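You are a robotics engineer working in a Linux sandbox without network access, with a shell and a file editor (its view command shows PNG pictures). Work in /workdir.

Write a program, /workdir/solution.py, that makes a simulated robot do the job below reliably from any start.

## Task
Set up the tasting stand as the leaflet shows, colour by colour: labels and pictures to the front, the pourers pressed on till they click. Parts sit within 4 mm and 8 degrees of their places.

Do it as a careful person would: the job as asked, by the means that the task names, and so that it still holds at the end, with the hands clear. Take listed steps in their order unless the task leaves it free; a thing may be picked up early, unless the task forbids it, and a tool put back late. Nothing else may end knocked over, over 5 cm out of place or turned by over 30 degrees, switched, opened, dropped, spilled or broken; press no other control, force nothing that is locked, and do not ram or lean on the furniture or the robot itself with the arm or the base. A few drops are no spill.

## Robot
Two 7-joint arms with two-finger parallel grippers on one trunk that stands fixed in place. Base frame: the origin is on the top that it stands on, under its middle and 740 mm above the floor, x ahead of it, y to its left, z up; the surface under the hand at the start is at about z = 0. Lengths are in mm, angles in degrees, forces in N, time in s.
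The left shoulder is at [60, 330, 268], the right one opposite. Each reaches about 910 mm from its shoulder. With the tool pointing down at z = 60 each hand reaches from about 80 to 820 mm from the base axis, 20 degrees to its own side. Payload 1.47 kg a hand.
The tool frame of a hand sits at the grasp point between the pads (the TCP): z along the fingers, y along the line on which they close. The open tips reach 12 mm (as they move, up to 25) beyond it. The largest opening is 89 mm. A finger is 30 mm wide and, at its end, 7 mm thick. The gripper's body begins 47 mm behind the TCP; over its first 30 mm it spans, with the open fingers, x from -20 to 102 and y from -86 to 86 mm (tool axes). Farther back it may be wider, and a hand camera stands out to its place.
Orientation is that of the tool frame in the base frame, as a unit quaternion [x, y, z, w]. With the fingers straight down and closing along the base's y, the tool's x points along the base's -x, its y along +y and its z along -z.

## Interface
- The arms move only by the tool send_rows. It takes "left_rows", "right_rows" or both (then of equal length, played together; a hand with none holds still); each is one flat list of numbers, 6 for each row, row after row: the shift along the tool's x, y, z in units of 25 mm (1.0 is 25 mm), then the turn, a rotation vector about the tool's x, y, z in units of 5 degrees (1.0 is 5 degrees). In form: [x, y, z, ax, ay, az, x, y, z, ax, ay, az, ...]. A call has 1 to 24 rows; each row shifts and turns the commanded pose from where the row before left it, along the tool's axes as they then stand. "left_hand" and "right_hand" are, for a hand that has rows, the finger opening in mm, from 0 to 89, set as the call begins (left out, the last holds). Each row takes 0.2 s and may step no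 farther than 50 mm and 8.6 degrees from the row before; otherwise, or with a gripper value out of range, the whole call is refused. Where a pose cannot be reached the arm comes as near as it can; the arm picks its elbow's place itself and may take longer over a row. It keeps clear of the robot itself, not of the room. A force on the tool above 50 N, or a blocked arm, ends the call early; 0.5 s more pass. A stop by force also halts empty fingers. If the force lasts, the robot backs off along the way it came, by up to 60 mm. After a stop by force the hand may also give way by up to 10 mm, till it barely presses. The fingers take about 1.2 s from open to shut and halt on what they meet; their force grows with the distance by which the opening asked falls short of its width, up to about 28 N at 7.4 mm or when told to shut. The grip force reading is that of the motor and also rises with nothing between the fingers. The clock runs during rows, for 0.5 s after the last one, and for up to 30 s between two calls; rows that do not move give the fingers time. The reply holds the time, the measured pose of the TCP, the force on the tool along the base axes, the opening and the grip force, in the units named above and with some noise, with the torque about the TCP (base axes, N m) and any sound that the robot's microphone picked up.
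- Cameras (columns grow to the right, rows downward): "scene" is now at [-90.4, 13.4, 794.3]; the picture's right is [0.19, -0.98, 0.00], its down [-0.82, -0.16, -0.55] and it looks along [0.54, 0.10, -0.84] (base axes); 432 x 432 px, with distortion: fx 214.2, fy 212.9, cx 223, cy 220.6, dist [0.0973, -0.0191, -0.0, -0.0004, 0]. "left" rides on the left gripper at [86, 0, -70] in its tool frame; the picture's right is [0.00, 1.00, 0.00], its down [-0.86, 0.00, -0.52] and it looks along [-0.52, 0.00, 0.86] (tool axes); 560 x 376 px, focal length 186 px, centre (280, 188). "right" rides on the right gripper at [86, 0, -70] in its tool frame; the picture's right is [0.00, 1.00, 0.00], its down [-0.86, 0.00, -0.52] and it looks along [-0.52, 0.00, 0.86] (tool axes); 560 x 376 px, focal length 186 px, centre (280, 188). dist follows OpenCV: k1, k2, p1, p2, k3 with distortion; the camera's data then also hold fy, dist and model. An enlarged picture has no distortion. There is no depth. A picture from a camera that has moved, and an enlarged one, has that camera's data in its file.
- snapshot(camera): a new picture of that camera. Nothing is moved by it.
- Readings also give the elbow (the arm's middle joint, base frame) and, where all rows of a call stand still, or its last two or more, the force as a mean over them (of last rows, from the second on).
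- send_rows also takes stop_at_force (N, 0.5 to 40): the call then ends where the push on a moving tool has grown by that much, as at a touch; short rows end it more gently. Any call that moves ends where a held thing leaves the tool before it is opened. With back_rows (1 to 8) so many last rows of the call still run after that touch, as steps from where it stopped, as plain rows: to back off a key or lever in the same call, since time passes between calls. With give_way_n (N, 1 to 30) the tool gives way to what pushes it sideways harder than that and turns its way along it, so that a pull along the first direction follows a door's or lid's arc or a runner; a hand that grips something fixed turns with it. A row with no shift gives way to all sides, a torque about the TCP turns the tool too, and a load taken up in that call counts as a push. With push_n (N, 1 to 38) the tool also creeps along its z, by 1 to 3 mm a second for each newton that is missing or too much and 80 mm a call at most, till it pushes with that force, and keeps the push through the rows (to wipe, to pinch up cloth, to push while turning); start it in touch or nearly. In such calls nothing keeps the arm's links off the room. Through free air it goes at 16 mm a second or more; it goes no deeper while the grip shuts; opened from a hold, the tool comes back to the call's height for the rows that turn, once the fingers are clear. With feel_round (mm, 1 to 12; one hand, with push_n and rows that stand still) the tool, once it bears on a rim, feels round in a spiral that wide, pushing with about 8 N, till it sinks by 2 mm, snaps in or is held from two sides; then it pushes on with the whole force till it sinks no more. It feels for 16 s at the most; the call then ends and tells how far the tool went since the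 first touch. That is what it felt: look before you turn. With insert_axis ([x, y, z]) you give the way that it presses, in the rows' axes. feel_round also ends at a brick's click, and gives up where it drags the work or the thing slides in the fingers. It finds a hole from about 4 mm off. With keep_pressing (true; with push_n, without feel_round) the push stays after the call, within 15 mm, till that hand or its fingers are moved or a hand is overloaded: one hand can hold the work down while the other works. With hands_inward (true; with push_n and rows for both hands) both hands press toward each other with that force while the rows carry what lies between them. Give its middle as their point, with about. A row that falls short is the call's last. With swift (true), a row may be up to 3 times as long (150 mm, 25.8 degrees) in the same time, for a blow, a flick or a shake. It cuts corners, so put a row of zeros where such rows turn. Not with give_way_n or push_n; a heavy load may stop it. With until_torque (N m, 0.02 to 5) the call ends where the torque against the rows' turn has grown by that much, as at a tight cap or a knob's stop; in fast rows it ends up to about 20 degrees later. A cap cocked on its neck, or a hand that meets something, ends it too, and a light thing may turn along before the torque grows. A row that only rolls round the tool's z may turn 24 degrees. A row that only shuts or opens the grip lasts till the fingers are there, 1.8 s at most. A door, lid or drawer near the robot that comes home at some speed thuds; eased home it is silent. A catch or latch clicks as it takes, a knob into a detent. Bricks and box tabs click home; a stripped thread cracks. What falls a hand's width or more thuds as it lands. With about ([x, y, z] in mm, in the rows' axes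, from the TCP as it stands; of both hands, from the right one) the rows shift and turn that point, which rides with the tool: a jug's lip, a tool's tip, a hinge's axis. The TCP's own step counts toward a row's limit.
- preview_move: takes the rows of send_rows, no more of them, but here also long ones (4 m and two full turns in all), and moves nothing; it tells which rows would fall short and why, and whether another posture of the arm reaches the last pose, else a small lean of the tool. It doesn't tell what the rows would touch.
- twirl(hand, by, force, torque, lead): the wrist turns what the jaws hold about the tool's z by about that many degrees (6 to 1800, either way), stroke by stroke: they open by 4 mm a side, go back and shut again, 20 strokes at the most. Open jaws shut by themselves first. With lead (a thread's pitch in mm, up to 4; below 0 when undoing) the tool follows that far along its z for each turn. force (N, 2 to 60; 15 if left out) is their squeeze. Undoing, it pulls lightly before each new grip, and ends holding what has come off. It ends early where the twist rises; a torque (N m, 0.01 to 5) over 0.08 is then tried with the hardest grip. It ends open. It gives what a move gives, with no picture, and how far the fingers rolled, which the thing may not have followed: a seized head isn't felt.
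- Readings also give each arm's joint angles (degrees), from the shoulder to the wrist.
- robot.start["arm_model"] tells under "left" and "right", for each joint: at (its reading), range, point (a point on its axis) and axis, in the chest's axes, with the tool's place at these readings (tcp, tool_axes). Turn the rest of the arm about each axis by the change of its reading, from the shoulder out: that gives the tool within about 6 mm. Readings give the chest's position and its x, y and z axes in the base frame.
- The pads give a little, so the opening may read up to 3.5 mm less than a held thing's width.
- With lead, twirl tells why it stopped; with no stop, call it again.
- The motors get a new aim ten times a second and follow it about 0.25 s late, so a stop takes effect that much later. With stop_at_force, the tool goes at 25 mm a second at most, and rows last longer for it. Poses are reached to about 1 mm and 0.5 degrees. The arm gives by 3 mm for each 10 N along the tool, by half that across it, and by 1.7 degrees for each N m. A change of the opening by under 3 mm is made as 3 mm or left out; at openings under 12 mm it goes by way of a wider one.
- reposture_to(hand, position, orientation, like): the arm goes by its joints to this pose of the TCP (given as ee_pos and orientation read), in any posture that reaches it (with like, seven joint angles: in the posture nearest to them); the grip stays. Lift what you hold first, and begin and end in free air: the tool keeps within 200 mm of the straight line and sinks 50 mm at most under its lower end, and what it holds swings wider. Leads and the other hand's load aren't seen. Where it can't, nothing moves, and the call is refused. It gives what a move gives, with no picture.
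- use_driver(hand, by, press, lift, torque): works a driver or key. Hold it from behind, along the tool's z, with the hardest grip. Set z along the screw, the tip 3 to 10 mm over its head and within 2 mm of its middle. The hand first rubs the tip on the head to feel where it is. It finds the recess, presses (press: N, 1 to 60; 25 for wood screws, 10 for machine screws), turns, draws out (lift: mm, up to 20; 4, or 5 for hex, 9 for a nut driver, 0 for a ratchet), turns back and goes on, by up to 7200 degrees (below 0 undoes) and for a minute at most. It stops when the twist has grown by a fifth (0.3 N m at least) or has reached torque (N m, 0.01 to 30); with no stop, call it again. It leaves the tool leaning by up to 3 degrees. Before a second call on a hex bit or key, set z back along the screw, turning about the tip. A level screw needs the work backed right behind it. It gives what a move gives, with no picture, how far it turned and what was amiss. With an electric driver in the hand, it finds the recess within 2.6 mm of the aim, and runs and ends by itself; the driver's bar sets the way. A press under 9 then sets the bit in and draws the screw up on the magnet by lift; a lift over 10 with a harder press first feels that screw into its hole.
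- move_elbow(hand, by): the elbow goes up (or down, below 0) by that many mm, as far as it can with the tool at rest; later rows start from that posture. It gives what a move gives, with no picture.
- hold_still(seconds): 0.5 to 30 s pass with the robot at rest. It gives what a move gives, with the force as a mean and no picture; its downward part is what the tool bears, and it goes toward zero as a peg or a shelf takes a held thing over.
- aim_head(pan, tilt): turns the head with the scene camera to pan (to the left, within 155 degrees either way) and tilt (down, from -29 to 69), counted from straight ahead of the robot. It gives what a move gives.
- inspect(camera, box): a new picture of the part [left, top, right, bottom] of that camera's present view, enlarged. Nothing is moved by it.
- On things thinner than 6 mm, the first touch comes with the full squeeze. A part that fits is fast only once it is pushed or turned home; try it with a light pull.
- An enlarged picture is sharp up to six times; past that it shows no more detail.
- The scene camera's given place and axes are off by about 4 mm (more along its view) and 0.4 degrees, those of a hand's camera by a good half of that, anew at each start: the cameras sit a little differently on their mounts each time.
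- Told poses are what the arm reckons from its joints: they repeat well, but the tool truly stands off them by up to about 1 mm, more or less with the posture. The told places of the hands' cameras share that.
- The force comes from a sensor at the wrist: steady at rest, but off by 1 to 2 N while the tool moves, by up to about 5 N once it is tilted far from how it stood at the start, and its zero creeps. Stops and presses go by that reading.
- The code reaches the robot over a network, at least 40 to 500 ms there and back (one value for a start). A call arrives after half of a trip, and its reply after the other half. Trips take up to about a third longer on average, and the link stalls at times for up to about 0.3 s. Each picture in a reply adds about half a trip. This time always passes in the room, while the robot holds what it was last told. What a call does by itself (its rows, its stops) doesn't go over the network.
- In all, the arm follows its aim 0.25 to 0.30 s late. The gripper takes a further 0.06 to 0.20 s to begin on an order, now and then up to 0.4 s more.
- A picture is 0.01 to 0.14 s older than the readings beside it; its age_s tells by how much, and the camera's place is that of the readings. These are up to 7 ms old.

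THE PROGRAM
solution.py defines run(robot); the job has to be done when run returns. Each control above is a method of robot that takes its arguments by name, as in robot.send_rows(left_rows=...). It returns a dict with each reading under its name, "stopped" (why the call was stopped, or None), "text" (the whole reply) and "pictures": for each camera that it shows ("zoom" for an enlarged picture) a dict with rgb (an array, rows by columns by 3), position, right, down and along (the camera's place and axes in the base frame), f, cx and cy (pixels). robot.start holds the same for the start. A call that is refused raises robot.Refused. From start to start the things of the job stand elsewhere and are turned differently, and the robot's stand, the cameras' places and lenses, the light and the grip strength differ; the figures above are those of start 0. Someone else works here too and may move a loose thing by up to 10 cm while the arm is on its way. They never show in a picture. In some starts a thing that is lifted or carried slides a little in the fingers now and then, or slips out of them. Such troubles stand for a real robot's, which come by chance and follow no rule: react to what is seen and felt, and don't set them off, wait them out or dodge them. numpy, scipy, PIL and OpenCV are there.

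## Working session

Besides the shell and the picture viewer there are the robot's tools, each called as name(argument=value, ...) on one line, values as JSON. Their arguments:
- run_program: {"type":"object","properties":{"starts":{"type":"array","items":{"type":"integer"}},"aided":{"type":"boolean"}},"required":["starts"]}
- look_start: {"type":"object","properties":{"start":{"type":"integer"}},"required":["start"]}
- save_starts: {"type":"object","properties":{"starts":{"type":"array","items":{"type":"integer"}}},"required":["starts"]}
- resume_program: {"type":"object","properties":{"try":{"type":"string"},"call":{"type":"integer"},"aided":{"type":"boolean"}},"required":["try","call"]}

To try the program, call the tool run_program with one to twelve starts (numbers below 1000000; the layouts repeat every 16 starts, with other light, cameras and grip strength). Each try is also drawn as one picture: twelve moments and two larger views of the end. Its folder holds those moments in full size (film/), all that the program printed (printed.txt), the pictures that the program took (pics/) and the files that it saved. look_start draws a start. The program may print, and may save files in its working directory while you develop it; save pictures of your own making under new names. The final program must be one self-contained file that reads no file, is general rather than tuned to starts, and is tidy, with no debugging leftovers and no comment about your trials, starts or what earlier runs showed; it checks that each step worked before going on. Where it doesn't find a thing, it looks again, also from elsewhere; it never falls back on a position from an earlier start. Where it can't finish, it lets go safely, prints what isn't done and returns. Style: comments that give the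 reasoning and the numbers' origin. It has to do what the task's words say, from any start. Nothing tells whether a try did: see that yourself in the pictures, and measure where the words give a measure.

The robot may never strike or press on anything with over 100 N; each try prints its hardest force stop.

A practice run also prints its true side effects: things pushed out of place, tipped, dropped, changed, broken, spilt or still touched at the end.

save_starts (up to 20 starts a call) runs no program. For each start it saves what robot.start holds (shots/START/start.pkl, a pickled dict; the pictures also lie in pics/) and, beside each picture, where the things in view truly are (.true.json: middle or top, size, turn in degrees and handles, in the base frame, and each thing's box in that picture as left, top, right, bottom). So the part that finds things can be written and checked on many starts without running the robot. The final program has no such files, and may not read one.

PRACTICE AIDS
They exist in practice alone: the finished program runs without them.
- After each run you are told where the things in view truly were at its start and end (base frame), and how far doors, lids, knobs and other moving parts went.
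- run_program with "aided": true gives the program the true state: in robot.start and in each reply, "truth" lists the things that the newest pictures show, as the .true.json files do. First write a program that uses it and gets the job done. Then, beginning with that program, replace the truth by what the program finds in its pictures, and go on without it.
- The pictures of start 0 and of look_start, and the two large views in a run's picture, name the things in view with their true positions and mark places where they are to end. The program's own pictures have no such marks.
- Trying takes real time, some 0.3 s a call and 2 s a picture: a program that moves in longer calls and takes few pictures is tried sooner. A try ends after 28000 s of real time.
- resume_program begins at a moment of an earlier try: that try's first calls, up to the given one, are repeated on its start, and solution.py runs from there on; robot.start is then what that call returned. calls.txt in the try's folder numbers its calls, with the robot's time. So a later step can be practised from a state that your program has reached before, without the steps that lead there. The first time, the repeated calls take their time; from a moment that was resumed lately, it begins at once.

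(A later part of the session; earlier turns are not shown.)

```bash
cd /workdir && cat src/f_plan.py src/g_body.py src/h_look.py
```

```text
# ------------------------------------------------------------------- planning a transfer

PAD_HALF, PAD_LENGTH = 15, 36
RELEASE = 9         # the fingers open by this much to let go
HOVER = 65          # a part is brought to this height over its goal, and looked at there
BUDGET = 14         # a plain transfer costs about 1.5; one dearer than this is not tried
Transfer = namedtuple("Transfer", "cost arm grasp width opening rise posture goal")


@functools.cache
def grasp_families(kind):
    """All ways to pinch a kind of part, as (tool poses in the part's axes, prices, width).

    The grasps of one family differ only by a small shift, so the arm reaches all or none.
    A grasp is cheap where the pads cover much of the part, in their middle and near its own.
    """
    part = kind("", np.eye(4))
    families = []
    for grip in kind.grips:
        tip = fingertip(grip.width)
        face = grid(np.arange(-grip.half, grip.half + 1), [0], np.arange(grip.bottom, grip.top + 1))
        x, z = grid(range(-16, 17, 2), np.linspace(grip.bottom - 6, grip.top + 4, 19)).T
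        for tilt in (0, *np.outer((8, 16, *range(30, 151, 15)), (1, -1)).ravel()):
            tools = shift(x, 0, z) @ spin("y", 180 + tilt) @ shift(z=-tip)
            on_pad = carry(inverse(tools), face) - (0, 0, tip - PAD_LENGTH / 2)
            inset = ((PAD_HALF, PAD_LENGTH / 2) - np.abs(on_pad[..., ::2])).min(2)
            weights = ((inset - 1.5) / 3).clip(0, 1)        # the pads' edges are rounded
            weights /= weights.sum(1, keepdims=True) + 1e-9
            middles = weights @ face
            extent = np.sqrt(12 * (weights * length(face - middles[:, None]) ** 2).sum(1)).clip(1)
            lever = length(carry(grip.frames[0], middles) - (0, 0, kind.skin_top / 2))
            prices = (grip.price + 10 / extent + (lever / extent / 2) ** 2
                      + (6 / inset.max(1).clip(1)) ** 2
                      + ((weights * on_pad[..., 0]).sum(1) / 14) ** 2)
            good = (extent > 6) & (inset.max(1) > 5)
            for opening, gap in ((grip.width, -1.5), (FULL_OPEN, 6)):
                good &= gap_of_balls(part.solids(), grip.frames[0] @ tools, hand_balls(opening)) > gap
            for stretch in np.unique((z - z.min()) // 40):
                members = np.flatnonzero(good & ((z - z.min()) // 40 == stretch))
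                if len(members):
                    families += [(frame @ tools[members], prices[members], grip.width)
                                 for frame in grip.frames]
    return families


def raised(tools, height):
    """Tool poses moved upward, in the plane in which the fingers pass a part."""
    closing = tools[..., :3, 1]
    return shift(*(height * unit((0, 0, 1) - closing * closing[..., 2:])).T) @ tools


def slant_price(part, tool):
    """A price for a leaning hand, a camera on its low side, and fingers that close off level."""
    return (((180 - lean(tool)) / 55) ** 2 + max(-tool[2, 0], 0)
            + (tool[2, 1] / (0.25 if part.symmetry else 0.4)) ** 2)


def repeat_price(part, tool):
    """A price for being within 45 degrees and mm of a pick that has failed."""
    return sum(4 * max(1 - length(untwist(inverse(pick) @ tool)) / 45, 0) for pick in part.bad_picks)


def nearby(solids, places):
    """The solids that a hand at one of these places could meet."""
    return [solid for solid in solids if distance([solid], places).min() < 260] or solids[:1]


def hand_gap(solids, tools, opening):
    """The hand's clearance on its way down to each of these poses."""
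    return np.min([gap_of_balls(solids, raised(tools, height), hand_balls(opening))
                   for height in (0, 30, 70)], 0)


def tightness(gaps):
    """A price for coming close. Poses are known to about 1 mm, and 9 mm is ample."""
    return np.where(gaps > 0.8, 4 * (1 - gaps / 9).clip(0) ** 2 + 0.2 * (1 - gaps / 30).clip(0), np.inf)


def best_place(arm, obstacles, tools, hand, prices):
    """Of many places for the tool, the number of the cheapest in reach, and its cost."""
    # A hand that leans toward its shoulder is the likeliest to get there.
    outward = (tools[:, :3, 2] * unit(tools[:, :3, 3] - arm.shoulder))[:, :2].sum(1)
    prices = prices + 0.5 * (outward.max() - outward)
    best = None, np.inf
    for number in np.argsort(prices)[:30]:
        if prices[number] + 0.5 >= best[1]:
            break
        cost = arm.reach(obstacles, [raised(tools[number], HOVER), tools[number]], hand)[1] / 2
        if prices[number] + cost < best[1]:
            best = number, prices[number] + cost
    return best


def plan_transfer(body, part, goals, goal_prices, budget=BUDGET):
    """The cheapest way for one hand to bring a part to one of these goals, or None."""
    ground, things = body.world.ground(), body.world.things([part]) + KEEP_OFF
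    round_part, round_goals = nearby(things, part.middle), nearby(things, goals[:, :3, 3])
    obstacles = {arm: body.obstacles(arm, [part]) for arm in body.arms}
    families = [(grasps, prices + slant_price(part, part.pose @ grasps[0])
                 + slant_price(part, goals[0] @ grasps[0])
                 + repeat_price(part, part.pose @ grasps[0]), width)
                for grasps, prices, width in grasp_families(type(part))]
    top = np.concatenate(part.pieces(0))[:, 2].max()
    best = Transfer(budget, *[None] * 7)
    for grasps, prices, width in sorted(families, key=lambda family: family[1].min()):
        if prices.min() + 0.7 > best.cost:      # the arm's postures cost about that at least
            break
        # The tips come forward as the fingers shut, and must still clear the ground then.
        clear = np.min([gap_of_balls(ground, pose @ grasps, hand_balls(width))
                        for pose in (part.pose, goals[0])], 0) > 1.5
        if not clear.any():
            continue
        grasps, margins = grasps[clear], (9, 6, 4, 2.5)
        prices = prices[clear] + [
            tightness(hand_gap(round_part, part.pose @ grasps, width + 2 * margin))
            + tightness(np.array(margin)) for margin in margins]
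        on_stand = tightness(gap_of_balls([body.world.stand_solid()], goals[0] @ grasps,
                                          hand_balls(width)))
        margin, member = np.unravel_index((prices + on_stand).argmin(), prices.shape)
        price, grasp, opening = prices[margin, member], grasps[member], width + 2 * margins[margin]
        if price + 0.7 > best.cost:
            continue
        pick, places = part.pose @ grasp, goals @ grasp
        # The part may lie nearer to the robot than the hand is let come.
        hand = np.r_[hand_balls(opening), part.balls(inverse(grasp)) - (0, 0, 0, 22)]
        rise = max(top + 25 - carry(pick, hand_balls(width)[:8, :3])[:, 2].min(), 50)
        place_prices = goal_prices + tightness(hand_gap(round_goals, places, width + RELEASE))
        for arm in body.arms:
            posture, cost = arm.reach(obstacles[arm], [raised(pick, rise), pick], hand)
            cost = price + cost / 2 + 0.3 * (arm is not body.working)
            if cost < best.cost:
                number, more = best_place(arm, obstacles[arm], places, hand, place_prices)
                if cost + more < best.cost:
                    best = Transfer(cost + more, arm, grasp, width, opening, rise, posture,
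                                    goals[number])
    return best if best.arm else None


def bare_goals(world, part, tip):
    """Poses for a part, tipped that way, on a few bare spots, and their prices."""
    depth, width = TABLE_SIZE
    spots = carry(world.room, grid(range(110 - depth, -150, 15), range(150, width - 110, 15), [0]))
    gaps = distance(world.things([part]) + FEET, spots + (0, 0, BOARD_TOP + 5))
    # A hand can lean every way at about 470 mm from its shoulder.
    reaches = np.abs(np.array([length(spots - foot[:3, 3] * (1, 1, 0)) for foot, _, _ in FEET]) - 470)
    prices = (3 * (1 - gaps / 95).clip(0) ** 2 + (reaches.min(0) / 200) ** 2
              + length(spots - part.middle) / 800)
    turns = spin("z", np.arange(0, 360, 30)) @ tip @ shift(z=-part.height / 2)
    footprint = np.concatenate([corners(solid) for solid in part.solids(12, np.eye(4))])
    goals, goal_prices = [], []
    for number in np.argsort(prices):
        if len(goals) == 6:
            break
        if gaps[number] < part.height / 2 + 5 and lean(tip) > 20 or gaps[number] < 40:
            continue
        # A board does as well as the table, but not its edge.
        poses = shift(*spots[number]) @ turns
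        poses = poses[np.ptp(world.floor(carry(poses, footprint)), axis=1) == 0]
        if len(poses) >= len(turns) / 2:
            goals.append(part.lowered(poses, world.floor))
            goal_prices += [prices[number]] * len(poses)
            gaps[length(spots - spots[number]) < 100] = 0
    if not goals:
        raise Setback("there is no bare spot on the table")
    return np.concatenate(goals), np.array(goal_prices)


def plan_standing_up(body, part, budget):
    return plan_transfer(body, part, *bare_goals(body.world, part, np.eye(4)), budget)


def plan_laying_out(body, part, budget):
    """A transfer that lays a part down where, and turned so that, it is easy to stand up."""
    flat = abs(part.pose[2, 1]) > 0.7 and isinstance(part, Tile)
    goals, prices = bare_goals(body.world, part, part.rests[int(flat)])
    # That takes a hand which leans toward the part's top, and so can turn it up by 90 degrees.
    middles = carry(goals, [(0, 0, part.height / 2)])[:, 0] + (0, 0, 20)
    tools = shift(*middles.T) @ spin("z", heading(goals[:, :, 2])) @ spin("y", 30) @ spin("x", 180)
    obstacles, hand = {arm: body.obstacles(arm, [part]) for arm in body.arms}, hand_balls(FULL_OPEN)
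    prices += tightness(hand_gap(body.world.things([part]), tools, FULL_OPEN))
    prices += [min(arm.reach(obstacles[arm], [tool], hand)[1] for arm in body.arms) / 2
               for tool in tools]
    return plan_transfer(body, part, goals, prices, budget)


# ------------------------------------------------------------------- the robot as a whole

class Body:
    """Both arms with their cameras. One works at a time; the other waits out of the way."""

    def __init__(self, robot, world):
        self.link, self.world = Link(robot), world
        self.arms = [Arm(self.link, "left"), Arm(self.link, "right")]
        self.cameras = {arm: Camera(arm) for arm in self.arms}
        self.working = None

    def other(self, arm):
        return self.arms[arm is self.arms[0]]

    def either(self, first):
        return [first, self.other(first)]

    def rest_posture(self, arm):
        """Raised over its own shoulder, turned as far as the furniture asks for."""
        postures = grid(range(-10, 91, 20), (-8, 8), [0], [42], [0], [65], [0])
        postures[:, 6] = np.clip(arm.joints[6], -90, 90)
        gaps = arm.travel_gap(Obstacles(self.world.solids(), TRUNK), postures)
        return postures[np.argmax(gaps.clip(None, 40) - 0.05 * np.abs(postures[:, 0]))]

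    def obstacles(self, arm, without=()):
        other = self.other(arm)
        posture = other.joints if self.working is arm else self.rest_posture(other)
        return Obstacles(self.world.solids(without=(arm.load, *without)), other.solids(posture))

    def rest(self, arm):
        other = self.other(arm)
        arm.travel(Obstacles(self.world.solids(), other.solids(other.joints)), self.rest_posture(arm))

    def withdraw(self):
        """Takes the hands clear of the work."""
        if self.working:
            self.working.rise()
            self.rest(self.working)

    def travel(self, arm, posture):
        if self.working is not arm:
            self.rest(self.other(arm))
            self.working = arm
        arm.travel(self.obstacles(arm), posture)

    def aim(self, arms, target, eyes, prices):
        """Points a camera at the target from the cheapest eye in reach, and returns it.

        The arms are given in the order of preference.
        """
        away = eyes - target
        facing = (shift(*eyes.T) @ spin("z", bearing(away[:, 1], away[:, 0]))
                  @ spin("y", 180 + bearing(length(away[:, :2]), away[:, 2])))
        # The fingers fill the picture's lower part, so the target goes above its middle.
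        rolls = spin("z", np.arange(0, 360, 30)) @ spin("x", -14) @ inverse(CAMERA_MOUNT)
        tools = (facing[:, None] @ rolls).reshape(-1, 4, 4)
        prices = np.repeat(prices, len(rolls)) + ((180 - lean(tools)) / 75) ** 2
        order = np.argsort(prices)[:600]
        offers = []
        for arm in arms:
            obstacles, hand = self.obstacles(arm), arm.hand(FULL_OPEN)
            # Fingers that are half shut reach 12 mm farther.
            clear = gap_of_balls(obstacles.things + FEET, tools[order], hand) > TRAVEL_GAP + 12
            best, own = np.inf, []
            for i in order[clear][:150]:
                if prices[i] > best:
                    break
                posture, cost = arm.reach(obstacles, tools[i:i + 1], hand)
                if cost < np.inf:
                    best = min(best, prices[i] + cost)
                    own.append((prices[i] + cost + 2 * arms.index(arm), arm, posture))
            offers += sorted(own, key=lambda offer: offer[0])[:3]
            if best < 3:
                break
        for _, arm, posture in sorted(offers, key=lambda offer: offer[0]):
            try:
                self.travel(arm, posture)
            except NoWay as setback:
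                log(setback)
                continue
            return self.cameras[arm]
        raise NoWay("no camera can be brought to look there")

    def look_from(self, arms, target, direction, slope, reach):
        """Aims from about that compass direction, slope and distance, with a free sight."""
        changes = grid(range(-180, 180, 20), (-24, -12, 0, 12, 24), (1, 1.25, 1.6))
        slopes = (slope + changes[:, 1]).clip(20, 88)
        rays = spin("z", direction + changes[:, 0]) @ spin("y", -slopes)
        eyes = target + rays[:, :3, 0] * reach * changes[:, 2:]
        prices = (changes[:, 0] / 40) ** 2 + (changes[:, 1] / 18) ** 2 + 3 * (changes[:, 2] - 1)
        itself = [part for part in self.world.parts
                  if part.pose is not None and length(part.middle - target) < 15]
        sight = target + (eyes - target)[:, None] * np.linspace(0.15, 0.9, 14)[:, None]
        prices += 3 * (1 - distance(self.world.solids(itself), sight).min(1) / 20).clip(0, 1.5)
        return self.aim(arms, target, eyes, prices)


# ------------------------------------------------------------------------------ looking

GOOD_FIT = 0.33     # outlines fit by 0.4 to 0.8 in the right pose, and by under 0.3 in thin air
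STAND_FIT = 0.55    # the stand's edges are crisper: they fit by about 0.8
PRINTED = 0.045     # print_on gives 0.056 and more for a label, 0.036 at most for a plain face
BLANK = 0.027       # below this there is surely no print
# From where the table is looked over: a place on it, compass direction and slope.
SURVEY = {"left": ((-480, 900, 180, 66), (-250, 880, -90, 75), (-550, 880, -90, 75),
                   (-560, 940, 90, 75), (-330, 940, 90, 75)),
          "right": ((-400, 300, -90, 75), (-480, 400, 180, 66), (-250, 380, 90, 75),
                    (-550, 380, 90, 75))}


class Lookout:
    """Finds things with the hand cameras, and keeps the world up to date."""

    def __init__(self, body):
        self.body, self.world = body, body.world

    def tour(self, arms, stops):
        """Yields the camera at each stop (target, direction, slope, distance) that is in reach."""
        for stop in stops:
            try:
                yield self.body.look_from(arms, *stop)
            except NoWay:
                continue

    def find_surroundings(self):
        """Finds the walls first, so that the arms can keep clear of them."""
        world, body = self.world, self.body
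        views = []
        for arm, camera in body.cameras.items():
            views.append(View(camera, body.link.readings["pictures"][arm.side]))
            camera.learn_cast(views[-1:])
        world.leaflet, _ = find_leaflet(views)
        # The easel stands against the back wall; that does as the room for a look at the wall.
        world.room, world.doubt = world.leaflet @ spin("z", 90) @ shift(103, -575), 50
        for arms, along in ((body.arms[::-1], 350), (body.arms, 720)):
            eye, target = carry(world.room, [(-450, along, 440), (-100, along, 100)])
            eyes = eye + grid((-50, 0, 50), (-120, -50, 0, 50, 120), (0, 50, 120))
            for arm in arms:
                body.working = arm      # so that the other stays put while the walls are in doubt
                with contextlib.suppress(NoWay):
                    camera = body.aim([arm], target, eyes, length(eyes - eye) / 60)
                    views.append(View(camera, camera.snapshot()))
                    break
        body.working = None
        world.room, _ = find_room(views, world.room)
        world.room, world.doubt = fit_room(views, world)[0], 20
        log('room', xyy(world.room), 'guess', xyy(world.leaflet @ spin("z", 90) @ shift(103, -575)))

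    def look_over_table(self, arm, turn=0):
        room = self.world.room
        stops = [(carry(room, [(x, y, 0)])[0], heading(room[:, 0]) + direction + turn, slope, 430)
                 for x, y, direction, slope in SURVEY[arm.side]]
        return [camera.wide_view() for camera in self.tour(self.body.either(arm), stops)]

    def look_round(self, place):
        """Wide views of a place on the table from three sides."""
        arm = self.body.working
        turn = heading(arm.shoulder - place) + RANDOM.uniform(-20, 20)
        stops = [(place * (1, 1, 0), turn + side, 64, 330) for side in (110, 0, -110)]
        return [camera.wide_view() for camera in self.tour(self.body.either(arm), stops)]

    def calibrate(self, arm, views):
        """Learns how a camera sits on its hand, from views of the stand from several sides."""
        world, camera = self.world, self.body.cameras[arm]
        middle = carry(world.stand, [(0, 0, STAND_TOP)])[0]
        stops = [(middle, heading(arm.shoulder - middle) + turn, slope, 200)
                 for turn, slope in ((70, 60), (-70, 60), (180, 75))]
        views = [view for view in views if view.camera is camera]
        views += [camera.close_view(corners(world.stand_solid())) for _ in self.tour([arm], stops)]
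        world.stand, _ = fit_stand(views, world.stand, world.screens()[1:], (6, 4, 3), [camera])

    def survey(self):
        """Finds the stand, the boards and the parts."""
        world, body = self.world, self.body
        views, cameras = [], list(body.cameras.values())
        for turn in (0, 45):
            views += [view for arm in body.arms for view in self.look_over_table(arm, turn)]
            for camera in cameras:
                camera.seat = np.eye(4)
                camera.learn_cast([view for view in views if view.camera is camera])
            world.room, world.doubt = fit_room(views, world)[0], 8
            world.stand, _ = find_stand(views, world.room)
            world.stand, share = fit_stand(views, world.stand, (), (12, 8, 5, 4), cameras)
            log('survey stand', round(share, 2), 'room', xyy(world.room))
            if share > STAND_FIT:
                break
        else:
            raise Setback("the stand was not found")
        world.columns = read_columns(views, world.stand)
        world.boards = find_boards(views, world.room)
        find_parts(views, world, world.parts)
        tiles = np.reshape([part.middle for part in world.loose() if isinstance(part, Tile)], (-1, 3))
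        racks = np.array([board @ spin("z", turn) for board in world.boards for turn in (0, 180)])
        off_rails = length(carry(inverse(racks), tiles)[..., :2] - RAILS.mean(0)).sum(1)
        world.rack, world.surveyed = racks[off_rails.argmin()], True
        for arm in body.arms[::-1]:
            self.calibrate(arm, views)

    def gone(self, views):
        """The parts whose colour these views don't show where they were."""
        shares = {part: colour_share(part, views, self.world)
                  for part in self.world.parts if part.pose is not None}
        log('gone', sorted((round(float(s), 2), str(p)) for p, s in shares.items() if s == s)[:3], sum(s == s for s in shares.values()))
        return [part for part, share in shares.items() if share < 0.08]

    def glance(self, camera):
        """Makes sure that the loose things round the hand are still where they were."""
        gone = [part for part in self.gone([View(camera, camera.snapshot())]) if not part.column]
        if gone:
            raise Setback("; ".join(str(part.lose("has been moved")) for part in gone))

    def take_stock(self, views):
        """Finds the stand and the missing parts anew, as far as these views show them."""
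        world = self.world
        top = carry(world.stand, grid(COLUMNS, (SLOT_Y, POCKET_Y), [STAND_TOP]))
        on_stand = [view for view in views if view.sees(top, ()).mean() > 0.7]
        if on_stand:
            _, before = fit_stand(on_stand, world.stand, world.screens()[1:])
            log('stock stand', round(before, 2))
            if before < STAND_FIT:
                pose, share = fit_stand(on_stand, find_stand(views, world.room)[0], (), (12, 8, 5, 3))
                if share > before + 0.1:
                    world.move_stand(pose)
        for part in self.gone(views):
            if not part.column:
                print(part.lose("has been moved"))
        find_parts(views, world, [part for part in world.parts if part.pose is None])

    def search(self, wanted):
        """Looks for missing parts where they were last; for the wanted one all over the table."""
        for part in self.world.parts:
            place, part.last_place = part.last_place, None
            if part.pose is None and place is not None:
                self.take_stock(self.look_round(place))
        for arm in self.body.either(self.body.working):
            if wanted.pose is None:
                self.take_stock(self.look_over_table(arm, RANDOM.uniform(-60, 60)))
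        if wanted.pose is None:
            raise Setback(f"the {wanted} was not found")

    def close_views(self, part, arm, directions, slope):
        stops = [(part.middle, direction, slope, 130 + 0.6 * part.height)
                 for direction in directions]
        return [camera.close_view(np.concatenate(part.pieces(22)))
                for camera in self.tour(self.body.either(arm), stops)]

    def study(self, part, arm):
        """Finds a part's exact pose, and its front, from two opposite sides."""
        world = self.world
        sides = heading(part.pose[:, 2]) + np.array([90, -90])
        if part.upright:        # over a corner, so that two faces show each time
            sides = heading(part.pose[:, 1]) + 40 + np.arange(0, 360, part.symmetry or 10)
        side = sides[np.abs(wrap(sides - heading(arm.shoulder - part.middle) - 90)).argmin()]
        views = self.close_views(part, arm, (side, side + 180), 50 if part.upright else 58)
        layers = [colour_layers(view, part.colour, world, [part]) for view in views]
        hints = [part.pose] if world.column_under(part) else []
        pose, merit = pin_down(part, views, layers, world, part.middle, hints)
        log('study', part, round(merit, 2), part.debug)
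        if merit < GOOD_FIT:
            raise part.lose("is not where it was")
        part.pose = pose
        if part.label is not None:
            self.find_front(part, arm, views)
        return views

    def find_front(self, part, arm, views):
        """Turns the part's pose till its -y side is the printed one, the right way up."""
        screens = self.world.screens([part])
        poses = part.pose @ spin("z", np.arange(0, 360, part.symmetry))
        untried = list(range(len(poses)))
        while True:
            prints = np.array([print_on(part.label, pose, views, screens) for pose in poses])
            log('prints', prints.round(3))
            if (prints > PRINTED).any():
                break
            if not part.upright:    # it may lie on its front; that shows once it stands
                return
            if not untried:
                raise Setback(f"the front of the {part} doesn't show")
            side = max(untried, key=lambda side: np.nan_to_num(prints[side], nan=1))
            untried.remove(side)
            views += self.close_views(part, arm, [heading(-poses[side][:, 1])], 42)
        front = poses[np.nanargmax(prints)]
        if isinstance(part, Tile):
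            log('header', print_on(part.header, front, views, screens))
            blank = print_on(part.header, front, views, screens) < BLANK
            part.pose = front @ shift(z=part.height) @ spin("y", 180) if blank else front
        elif part.upright:
            part.pose = front

    def inspect(self):
        """Looks at the stand from the front. What isn't seen in its seat counts as loose again."""
        world = self.world
        unseen = sorted((part for part in world.parts if part.column),
                        key=lambda part: world.columns[part.column])
        for aside, slope in ((0, 50), (0, 50), (25, 40), (-25, 40), (0, 70)):
            if not unseen:
                break
            parts = [part for part in unseen if length((part.middle - unseen[0].middle)[:2]) < 139]
            points = np.concatenate([piece for part in parts for piece in part.pieces(10)])
            stop = points.mean(0), heading(-world.stand[:, 1]) + aside, slope, 250
            for camera in self.tour(self.body.either(self.body.working), [stop]):
                views = [camera.close_view(points)]
                for part in parts:
                    if not np.isnan(colour_share(part, views, world)):
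                        unseen.remove(part)
                        self.judge(part, views)
        log('unseen', *unseen)

    def judge(self, part, views):
        screens = self.world.screens([part])
        pose, share = fit_part(part, views, part.pose, screens, (1, 1, 1, 0, 0, 2), (3, 2))
        log('inspect', part, round(share, 2), part.label is not None and round(float(print_on(part.label, pose, views, screens)), 3), round(float(colour_share(part, views, self.world)), 2))
        if share < GOOD_FIT or (part.symmetry and print_on(part.label, pose, views, screens) < BLANK):
            print(f"the {part} doesn't look right in its seat")
            part.column = None
```

```bash
cd /workdir && cat src/i_hand.py src/j_job.py; cat dev0.py dev1.py ov.py
```

```text
# ----------------------------------------------------------------------------- handling

TOUCH = 4           # the force reading wavers by 1 to 2 N while the tool moves
LIGHT_PINCH = 6     # an empty pourer gives by so much under about 2 N
HARDEST_PRESS = 40  # push fits take up to 35 N, and the robot stops itself at 50


def press(arm):
    """Pushes straight down, harder step by step, and eases off. Tells whether it clicked."""
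    start, clicks = arm.tool, arm.link.clicks
    unloaded = arm.reading("force")[2]

    def push():
        return arm.reading("force")[2] - unloaded

    # The arm gives by 0.3 mm a newton, so a step adds 4 N. It also bends aside under the
    # load, and each step takes that back. A hand that sinks instead is sliding off.
    for _ in range(16):
        sunk = start[2, 3] - arm.tool[2, 3]
        if arm.link.clicks > clicks or push() > HARDEST_PRESS or sunk > 6:
            break
        if arm.slide(shift(z=-sunk - 1.3) @ start)["stopped"]:
            break
    arm.slide(shift(z=0.3 * push()) @ arm.tool)
    return arm.link.clicks > clicks


def press_home(body, pourer):
    """Presses a pourer that sits on its bottle, with the fingertips beside its spout."""
    opening, shoulder = 16, 22
    tools = pourer.pose @ ALL_ROUND @ shift(z=shoulder + fingertip(opening)) @ spin("y", 180)
    prices = tightness(hand_gap(body.world.things([pourer]), tools, opening))
    for arm in body.either(body.working):
        obstacles, hand = body.obstacles(arm), hand_balls(opening)
        number, _ = best_place(arm, obstacles, tools, hand, prices)
        if number is not None:
            way = [raised(tools[number], HOVER), tools[number]]
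            arm.set_fingers(opening)
            body.travel(arm, arm.reach(obstacles, way, hand)[0])
            arm.slide(raised(way[1], 10), step=5, stop_at_force=TOUCH)
            arm.slide(raised(way[1], -5), step=1.5, stop_at_force=TOUCH)
            pourer.clicked = press(arm)
            arm.slide(way[0], step=15)
            return


class Handling:
    """One transfer of a part by one hand, from the grasp to the release."""

    def __init__(self, lookout, part, plan):
        self.lookout, self.body, self.world = lookout, lookout.body, lookout.world
        self.part, self.plan, self.origin = part, plan, part.pose
        self.arm, self.camera = plan.arm, self.body.cameras[plan.arm]
        self.firm = True    # whether the part is held with the full squeeze

    def view_of_part(self):
        return self.camera.close_view(np.concatenate(self.part.pieces(14)))

    def take(self, views):
        """Looks once more from just above the part, then grasps and lifts it."""
        part, plan, arm = self.part, self.plan, self.arm
        screens = self.world.screens([part])
        arm.set_fingers(plan.opening)
        self.body.travel(arm, plan.posture)
        self.lookout.glance(self.camera)
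        view = self.view_of_part()
        pose, share = fit_part(part, [view], part.pose, screens, (2, 2, 0.5, 0, 0, 2), (4, 2))
        log('hover', round(share, 2), untwist(inverse(part.pose) @ pose).round(1))
        if share < 0.8 * GOOD_FIT or length(pose[:3, 3] - part.pose[:3, 3]) > 3:
            raise part.lose("has been moved")
        views = [view] + [other for other in views if other.camera is self.camera]
        freedom = (1, 1, 0.5, 0, 0, 2) if part.upright else (1, 1, 1, 2, 2, 2)
        part.pose, _ = fit_part(part, views, part.pose, screens, freedom, (2, 2))
        pick = part.pose @ plan.grasp
        arm.slide(raised(pick, plan.rise - 15), step=8, rest=2)
        arm.slide(pick, step=5, stop_at_force=2 * TOUCH)
        if length(arm.tool[:3, 3] - pick[:3, 3]) > 3:
            raise Setback(f"the fingers were held up on their way to the {part}")
        self.pinch()
        # Shutting has squared the part up between the pads; its other errors remain.
        error = untwist(inverse(arm.tool) @ pick) * (1, 0, 1, 0, 1, 0)
        arm.load, arm.hold = part, twist(error) @ inverse(plan.grasp)
        if not self.holds() or arm.opening > plan.width + 2.5:
            self.let_go()
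            raise part.lose("was not between the fingers")
        arm.slide(raised(arm.tool, plan.rise), step=12)
        self.check_held()

    def pinch(self):
        """A pourer is hollow rubber: with no peg or neck in it, a full squeeze flattens it."""
        arm, width = self.arm, self.plan.width
        if isinstance(self.part, Pourer):
            arm.set_fingers(width - LIGHT_PINCH)
            self.firm = arm.reading("finger_force") > 7
        if self.firm:
            arm.set_fingers(max(width - 9, 0))      # the full squeeze takes 7.4 mm

    def holds(self):
        """The pads give by up to 3.5 mm, and empty fingers at rest read up to 0.3 N."""
        if not self.firm:
            return self.arm.reading("finger_force") > 0.6
        return self.arm.opening > max(self.plan.width - 5.5, 2)

    def check_held(self):
        part, arm = self.part, self.arm
        part.pose = arm.tool @ arm.hold
        if not self.holds():
            arm.load = None
            raise part.lose("has slipped out of the fingers")

    def look_in_hand(self):
        """Notes where the part has got to, if it has slid down or tilted between the pads."""
        part, arm = self.part, self.arm
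        self.check_held()
        views, axes = [self.view_of_part()], spin("z", heading(arm.tool[:, 1]) - 90)
        _, as_taken = fit_part(part, views, part.pose, [], (0.4, 0.3, 0.4, 0, 0.5, 0), (2, 2), axes)
        pose, share = fit_part(part, views, part.pose, [], (2, 0.3, 6, 0, 6, 0), (9, 4, 2), axes)
        log('inhand', round(as_taken, 2), round(share, 2), untwist(inverse(part.pose) @ pose).round(1))
        if share > max(as_taken + 0.08, GOOD_FIT):
            part.pose, arm.hold = pose, inverse(arm.tool) @ pose

    def bring(self, goal):
        """Carries the part to just above a goal."""
        arm = self.arm
        place = goal @ inverse(arm.hold)
        way = [raised(place, HOVER), place]
        posture, cost = arm.reach(self.body.obstacles(arm), way, arm.hand())
        if cost == np.inf:
            raise NoWay(f"the place for the {self.part} is out of reach")
        self.body.travel(arm, posture)
        self.check_held()

    def lower(self, goal, depth):
        """Lowers the part till it touches; the last so many mm of its way are narrow."""
        arm = self.arm
        arm.slide(raised(goal @ inverse(arm.hold), depth + 22), step=10)
        self.look_in_hand()
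        place = goal @ inverse(arm.hold)
        arm.slide(raised(place, depth + 6), step=4, rest=2)
        arm.slide(raised(place, -4), step=1.5, stop_at_force=TOUCH)
        self.check_held()

    def let_go(self):
        part, arm = self.part, self.arm
        part.pose, arm.load = arm.tool @ arm.hold, None
        arm.set_fingers(min(self.plan.width + RELEASE, self.plan.opening))
        arm.slide(raised(arm.tool, HOVER + 15), step=15)

    def set_down(self, goal):
        self.bring(goal)
        self.lower(goal, 4)
        log('short', round(self.part.pose[2, 3] - goal[2, 3], 1))
        if self.part.pose[2, 3] - goal[2, 3] > 8:
            raise Setback(f"the {self.part} came down on something")
        self.let_go()

    def sight_seat(self, colour):
        """The goal in a column's seat, as the hand's camera sees it from just above."""
        world, part = self.world, self.part
        turn = spin("z", heading(self.plan.goal[:, 0]) - heading(world.stand[:, 0]))
        round_seat = carry(self.plan.goal, oblong(85, 70, STAND_TOP - part.seat[1]))
        pose, share = fit_stand([self.camera.close_view(round_seat)], world.stand, world.screens()[1:])
        log('stand', round(share, 2), untwist(inverse(world.stand) @ pose).round(1))
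        if share < STAND_FIT:
            world.unsure = True
            raise Setback("the stand is not where it was")
        world.move_stand(pose)
        goal = world.seat(part, colour) @ (np.eye(4) if part.symmetry else turn)
        if isinstance(part, Pourer):
            bottle = world.seated(Bottle, colour)
            pose, share = fit_part(bottle, [self.camera.close_view(bottle.pieces(15)[1])],
                                   bottle.pose, world.screens([bottle]), (1.5, 1.5, 0, 0, 0, 2), (3, 2))
            log('neck', round(share, 2), untwist(inverse(bottle.pose) @ pose).round(1))
            goal[:2, 3] = pose[:2, 3]
        return goal

    def is_down(self, goal):
        """Whether the part is on its seat's floor. It may seem high for having slid in the grip."""
        part = self.part
        if part.pose[2, 3] - goal[2, 3] > part.proud:
            self.look_in_hand()
        log('short', round(part.pose[2, 3] - goal[2, 3], 1))
        return part.pose[2, 3] - goal[2, 3] <= part.proud

    def set_in(self, colour):
        """Puts the part into its seat in that colour's column, and looks whether it is there."""
        world, part, arm = self.world, self.part, self.arm
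        clicks = arm.link.clicks
        self.bring(self.plan.goal)
        for _ in range(3):
            goal = self.sight_seat(colour)
            self.lower(goal, part.depth)
            if self.is_down(goal):
                break
            reply = arm.send(np.zeros((2, 6)), push_n=10, feel_round=4, insert_axis=(-arm.tool[2, :3]).tolist())
            log('felt', [l for l in reply['text'].split('\n') if not l.startswith(('left', 'right', 'chest', 'head ', 'clock'))])
            self.check_held()
            if self.is_down(goal):
                break
            arm.slide(raised(goal @ inverse(arm.hold), HOVER), step=8)
            self.check_held()
        else:
            raise Setback(f"the {part} doesn't go into its seat")
        if isinstance(part, Pourer):
            part.clicked = arm.link.clicks > clicks or (self.firm and press(arm))
        self.let_go()
        part.pose = goal
        part.pose, share = fit_part(part, [self.view_of_part()], goal, world.screens([part]),
                                    (2, 2, 1, 0, 0, 3), (3, 2))
        log('placed', round(share, 2), untwist(inverse(goal) @ part.pose).round(1))
        if share > GOOD_FIT and part.clicked == isinstance(part, Pourer):
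            part.column = world.column_under(part)

    def back_out(self):
        """Frees the hand after a setback. What it still holds goes back where it came from."""
        part, arm = self.part, self.arm
        for way_out in (lambda: self.set_down(self.origin), self.set_down_here):
            try:
                arm.rise()
                if arm.load:
                    self.check_held()
                    way_out()
                break
            except Setback as setback:
                print(setback)
        # A part that has slipped out right over its goal has most likely dropped into it.
        if part.pose is None and length(part.last_place[:2] - self.plan.goal[:2, 3]) < 6:
            part.pose = self.plan.goal

    def set_down_here(self):
        arm = self.arm
        arm.slide(shift(z=-arm.tool[2, 3]) @ arm.tool, step=5, stop_at_force=TOUCH)
        self.let_go()
        print(self.part.lose("had to be let go"))


# ------------------------------------------------------------------------------ the job

STEPS = (Bottle, Pourer, Cup, Tile)     # in the leaflet's order
MOST_ATTEMPTS = 10      # for one part; a lying one takes up to three if all goes well


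class Job:
    def __init__(self, robot):
        self.world = World()
        self.world.parts = [kind("black" if kind is Pourer else colour)
                            for kind in STEPS for colour in COLOURS]
        self.body = Body(robot, self.world)
        self.lookout = Lookout(self.body)

    def free_columns(self, part):
        """The columns into which a part may go.

        A pourer fits any bottle that has none. The outer ones are the easiest to get at,
        so they are kept for last.
        """
        world = self.world
        if not isinstance(part, Pourer):
            return [part.colour]
        return sorted((colour for colour in world.columns
                       if world.seated(Bottle, colour) and not world.seated(Pourer, colour)),
                      key=lambda colour: abs(world.columns[colour]))

    def plan(self, part, to_seat):
        """The next transfer for a part (None if no hand gets at it), and whether it seats it.

        A detour over a bare spot is taken if it is cheaper with what then remains to do:
        seating a part that stands costs about 2, standing one up from a good place about 4.
        """
        body, best, seats_it, total = self.body, None, False, BUDGET + 6
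        # The front of a lying part isn't known for sure, but a round one has none.
        if to_seat and (part.upright or not part.symmetry):
            goals = self.world.seat(part, self.free_columns(part)[0]) @ ALL_ROUND
            goals = goals[:1] if part.symmetry else goals
            if plan := plan_transfer(body, part, goals, np.zeros(len(goals))):
                best, seats_it, total = plan, True, plan.cost
        for planner, remains in ((plan_standing_up, 2), (plan_laying_out, 6)):
            if best and (part.upright or part.laid_out):    # no second detour
                break
            if total - remains > 1 and (plan := planner(body, part, min(total - remains, BUDGET))):
                best, seats_it, total = plan, False, plan.cost + remains
        return best, seats_it

    def settle_in(self, part):
        """Counts a part as seated if it already stands in its seat the right way round."""
        colour = self.world.column_under(part)
        turn = wrap(heading(part.pose[:, 0]) - heading(self.world.stand[:, 0]))
        if colour not in self.free_columns(part) or (part.symmetry and abs(turn) > 8):
            return False
        if isinstance(part, Pourer) and not part.clicked:
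            press_home(self.body, part)
            if not part.clicked:
                raise Setback(f"the {part} has not clicked")
        part.column = colour
        return True

    def advance(self, part, to_seat):
        """Takes a part once: into its seat if it can, else to where it is easier to take."""
        # The camera of the hand that will take it shares that arm's errors.
        plan, _ = self.plan(part, to_seat)
        views = self.lookout.study(part, plan.arm if plan else self.body.working)
        if self.settle_in(part):
            return
        plan, seats_it = self.plan(part, to_seat)
        part.hemmed_in = plan is None
        if part.hemmed_in:
            raise Setback(f"no hand can get at the {part}")
        handling = Handling(self.lookout, part, plan)
        try:
            handling.take(views)
            if seats_it:
                handling.set_in(self.free_columns(part)[0])
            else:
                handling.set_down(plan.goal)
                part.laid_out = not part.upright
        except Setback:
            part.bad_picks.append(handling.origin @ plan.grasp)
            handling.back_out()
            raise

    def in_the_way(self, part):
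        """A loose part that has to be set aside before this one can be seated, or None."""
        world = self.world
        others = [other for other in world.loose() if other.attempts < MOST_ATTEMPTS
                  and other.failures <= part.failures + 1]
        # What lies on the stand or against it blocks a seat, or is walled in as the stand fills.
        for other in others:
            outline = np.concatenate(other.pieces(0))
            gap = distance([world.stand_solid()], outline).min()
            if gap < (2 if other.upright else 25):
                return other
        near = [other for other in others
                if other is not part and length(other.middle - part.middle) < 110]
        if part.hemmed_in and near:
            part.hemmed_in = False
            return min(near, key=lambda other: length(other.middle - part.middle))
        return None

    def attempt(self, part):
        """Brings a part one move nearer to its seat, or clears the way for that."""
        world, lookout = self.world, self.lookout
        moved = part
        try:
            if world.unsure:
                world.unsure = False
                lookout.take_stock(lookout.look_round(world.stand[:3, 3]))
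            lookout.search(part)
            moved = self.in_the_way(part) or part
            self.advance(moved, to_seat=moved is part)
        except Setback as setback:
            print(setback)
            moved.failures += 1
        moved.attempts += 1

    def next_part(self):
        """The part whose turn it is. Within a step, those that stand go first and make room."""
        waiting = [part for part in self.world.parts if not part.column
                   and part.attempts < MOST_ATTEMPTS and self.free_columns(part)]
        return min(waiting, default=None, key=lambda part: (
            STEPS.index(type(part)), part.failures, part.pose is None or not part.upright))

    def work(self):
        self.lookout.find_surroundings()
        self.lookout.survey()
        while part := self.next_part():
            self.attempt(part)
            if type(self.next_part()) is not type(part):    # a step is done: check it
                self.lookout.inspect()


def run(robot):
    job = Job(robot)
    for stage in (job.work, job.body.withdraw):
        try:
            stage()
        except Setback as setback:
            print(setback)
    undone = [str(part) for part in job.world.parts if not part.column]
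    print("Not done: " + ", ".join(undone) if undone else "The tasting stand is set up.")

import pickle, os, time
def xyy(T): return [round(float(x),1) for x in (T[0,3],T[1,3],bearing(T[1,0],T[0,0]))]
TRUTH={}; TAG=['']; NV=[0]
LOG=open('log.txt','w')
def log(*a): print(*a,file=LOG,flush=True)
_call=Link.call; NC=[0]
def call(self,control,**a):
    try: r=_call(self,control,**a)
    except Setback as e: log('REFUSED',e,a.get('hand'),np.round(a.get('like',0))); raise
    NC[0]+=1
    for t in (r.get('truth') or []):
        k=t['name']
        if 'pourer' in k and 'board' not in k:
            same=[n for n in TRUTH if n.startswith('black pourer') and length(np.array(TRUTH[n]['centre'])-t['centre'])<8]
            k=same[0] if same else k+str(len(TRUTH))
        TRUTH[k]=t
    if control in('send_rows','reposture_to'):
        h=a.get('hand') or ('left' if 'left_rows' in a else 'right')
        log(NC[0],round(r['clock'],1),control,h,r[h+'_ee_pos'],'F',r[h+'_force'],'w',r[h+'_grip_width'],r[h+'_finger_force'],np.round(r[h+'_joint angles']).astype(int).tolist(),
            ('dq %.0f'%np.abs(np.array(a['like'])-r[h+'_joint angles']).max()) if 'like' in a else {k:v for k,v in a.items() if 'rows' not in k},r['stopped'] or '')
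    return r
Link.call=call
_vi=View.__init__
os.makedirs('views',exist_ok=True)
def vi(self,camera,picture):
    _vi(self,camera,picture); NV[0]+=1; self.number=NV[0]
    rd={k:v for k,v in camera.arm.link.readings.items() if k not in('pictures','arm_model','truth')}
    pickle.dump(dict(side=camera.arm.side,picture={**picture,'rgb':cv2.imencode('.png',picture['rgb'])[1]},readings=rd,tag=TAG[0],truth=dict(TRUTH),seat=camera.seat,cast=camera.cast,call=NC[0]),open('views/%03d.pkl'%NV[0],'wb'))
    log('view',NV[0],TAG[0])
View.__init__=vi
def true_part(t):
    n=t['name']; cls={'bottle':Bottle,'cup':Cup,'pourer':Pourer,'tile':Tile}.get(n.split()[-1])
    if cls: return cls(n.split()[0],shift(*t['centre'])@spin('z',t['yaw'])@spin('y',t.get('tilt',0) or 0)@shift(z=-cls.height/2))
def flat(t): return shift(*t['centre'][:2])@spin('z',t['yaw'])
def truth_near(p):
    c=[t for t in NOW if t['name'].startswith(p.colour) and t['name'].endswith(p.kind)]
    t=min(c,key=lambda t:length(p.middle-t['centre'])) if c else None
    return None if t and p.kind=='pourer' and length(p.middle-t['centre'])>40 else t
NOW=[]
np.set_printoptions(suppress=True)
_call1=Link.call
def call1(self,control,**a):
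    r=_call1(self,control,**a)
    if r.get('truth'): NOW[:]=r['truth']
    for l in r.get('text','').split('\n'):
        if l.startswith('heard'): log('   >>',l[:200],'Fz',max(r['left_force'][2],r['right_force'][2]))
    return r
Link.call=call1
_slide=Arm.slide
def slide(self,goal,*a,**k):
    r=_slide(self,goal,*a,**k); log('      off',(self.tool[:3,3]-goal[:3,3]).round(1)); return r
Arm.slide=slide
_print=print
def print(*a,**k):
    _print(*a,**k)
    if 'file' not in k: log('PRINT',*a)
def vs(p):
    t=truth_near(p) if p.pose is not None else None
    return 'err %s tilt %d/%d yaw %.0f/%.0f'%((p.middle-t['centre']).round(1),lean(p.pose),t['tilt'],xyy(p.pose)[2],t['yaw']) if t else ''
def wrapm(cls,name,before=None,after=None):
    f=getattr(cls,name)
    def g(self,*a,**k):
        old=TAG[0]; TAG[0]=name+' '+' '.join(str(x) for x in (*a,getattr(self,'part',0)) if isinstance(x,Part))
        if before: before(self,*a)
        try: r=f(self,*a,**k)
        finally: TAG[0]=old
        if after: after(self,r,*a)
        return r
    setattr(cls,name,g)
def state(job):
    w=job.world
    return dict(readings={k:v for k,v in job.body.link.readings.items() if k not in('pictures','arm_model','truth')},world={k:v for k,v in w.__dict__.items() if k!='parts'},parts=[(type(p).__name__,p.__dict__) for p in w.parts],cams=[(c.seat,c.cast) for c in job.body.cameras.values()],working=job.body.working and job.body.working.side)
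def save_state(job,*a): pickle.dump(state(job),open('views/state%04d.pk'%NC[0],'wb'))
def plan_str(part,plan):
    g=plan.grasp; return '%s cost %.1f w %d open %d tilt %.0f tcp %s goal %s lean %d'%(plan.arm.side,plan.cost,plan.width,plan.opening,180-lean(g),g[:3,3].round(),plan.goal[:3,3].round(),lean(plan.goal))
for n in('find_surroundings','look_over_table','look_round','calibrate','glance','inspect'): wrapm(Lookout,n)
wrapm(Lookout,'take_stock',save_state,lambda j,r,v:log('stock: missing',[str(p) for p in j.world.parts if p.pose is None]))
wrapm(Job,'advance',lambda j,p:(save_state(j),log('=== advance',p,'call',NC[0],'view',NV[0]+1,'cpu %d'%time.process_time())))
wrapm(Lookout,'study',None,lambda j,r,p,a:log('  studied',vs(p)))
wrapm(Handling,'take',lambda h,v:(save_state(h),log('  plan',plan_str(h.part,h.plan))))
wrapm(Handling,'look_in_hand',None,lambda h,r:log('  held',vs(h.part)))
wrapm(Handling,'set_in',None,lambda h,r,c:log('  set',vs(h.part)))
wrapm(Handling,'back_out',lambda h:log('BACK OUT'))
wrapm(Lookout,'survey',None,lambda j,r:(save_state(j),log('found',[round(float(p.debug[0]),2) if p.pose is not None else None for p in j.world.parts])))
# overview of what was unusual in runs
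import sys,re,numpy as np
for run in sys.argv[1:]:
    L=open(f'runs/{run}/log.txt').read().split('\n'); print('##',run); cur=''; st={}
    def show(l):
        global cur
        if cur: print(cur); cur=''
        print('   ',re.sub(r' +',' ',re.sub(r'np\.float\d+\(([-\d.e]+)\)',lambda m:'%.2f'%float(m.group(1)),l)).replace(', ',',')[:170])
    for l in L:
        w=l.split()
        if not w: continue
        if l.startswith('==='): cur=l[12:]
        elif w[0] in('PRINT','REFUSED','room','survey','found') or 'no clear way' in l or (w[0]=='unseen' and len(w)>1): show(l)
        elif w[0]=='felt': show('felt')
        elif w[0]=='plan' and float(w[3])>5: show(l)
        elif w[0]=='gone':
            for m in re.findall(r'\(([\d.]+), ',l)[:1]:
                if float(m)<0.17: show(l)
        elif w[0] in('hover','stand','neck','placed'): st.setdefault(w[0],[]).append(float(w[1]))
        elif w[0] in('study','inspect'): st.setdefault(w[0],[]).append(float(w[3]))
        elif w[0]=='header': st.setdefault('header',[]).append(round(float(w[1]),3))
        elif w[0]=='short': st.setdefault('-short',[]).append(-float(w[1]))
        elif w[0] in('studied','held') and len(w)>1:
            e=np.abs(np.array(re.search(r'\[(.*)\]',l)[1].split(),float)).max()
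            if e>2: show(l)
        elif re.match(r'\d+ \d+\.\d ',l):
            F=np.linalg.norm(eval(re.search(r'F (\[.*?\])',l)[1])); st.setdefault('-F',[]).append(-round(F))
            if 'stopped' in l and 'as much as was asked' not in l: show(l[:10]+l[l.index('stopped'):])
    print('  min:',*['%s %s'%(k,' '.join(map(str,sorted(v)[:2]))) for k,v in st.items()])
```

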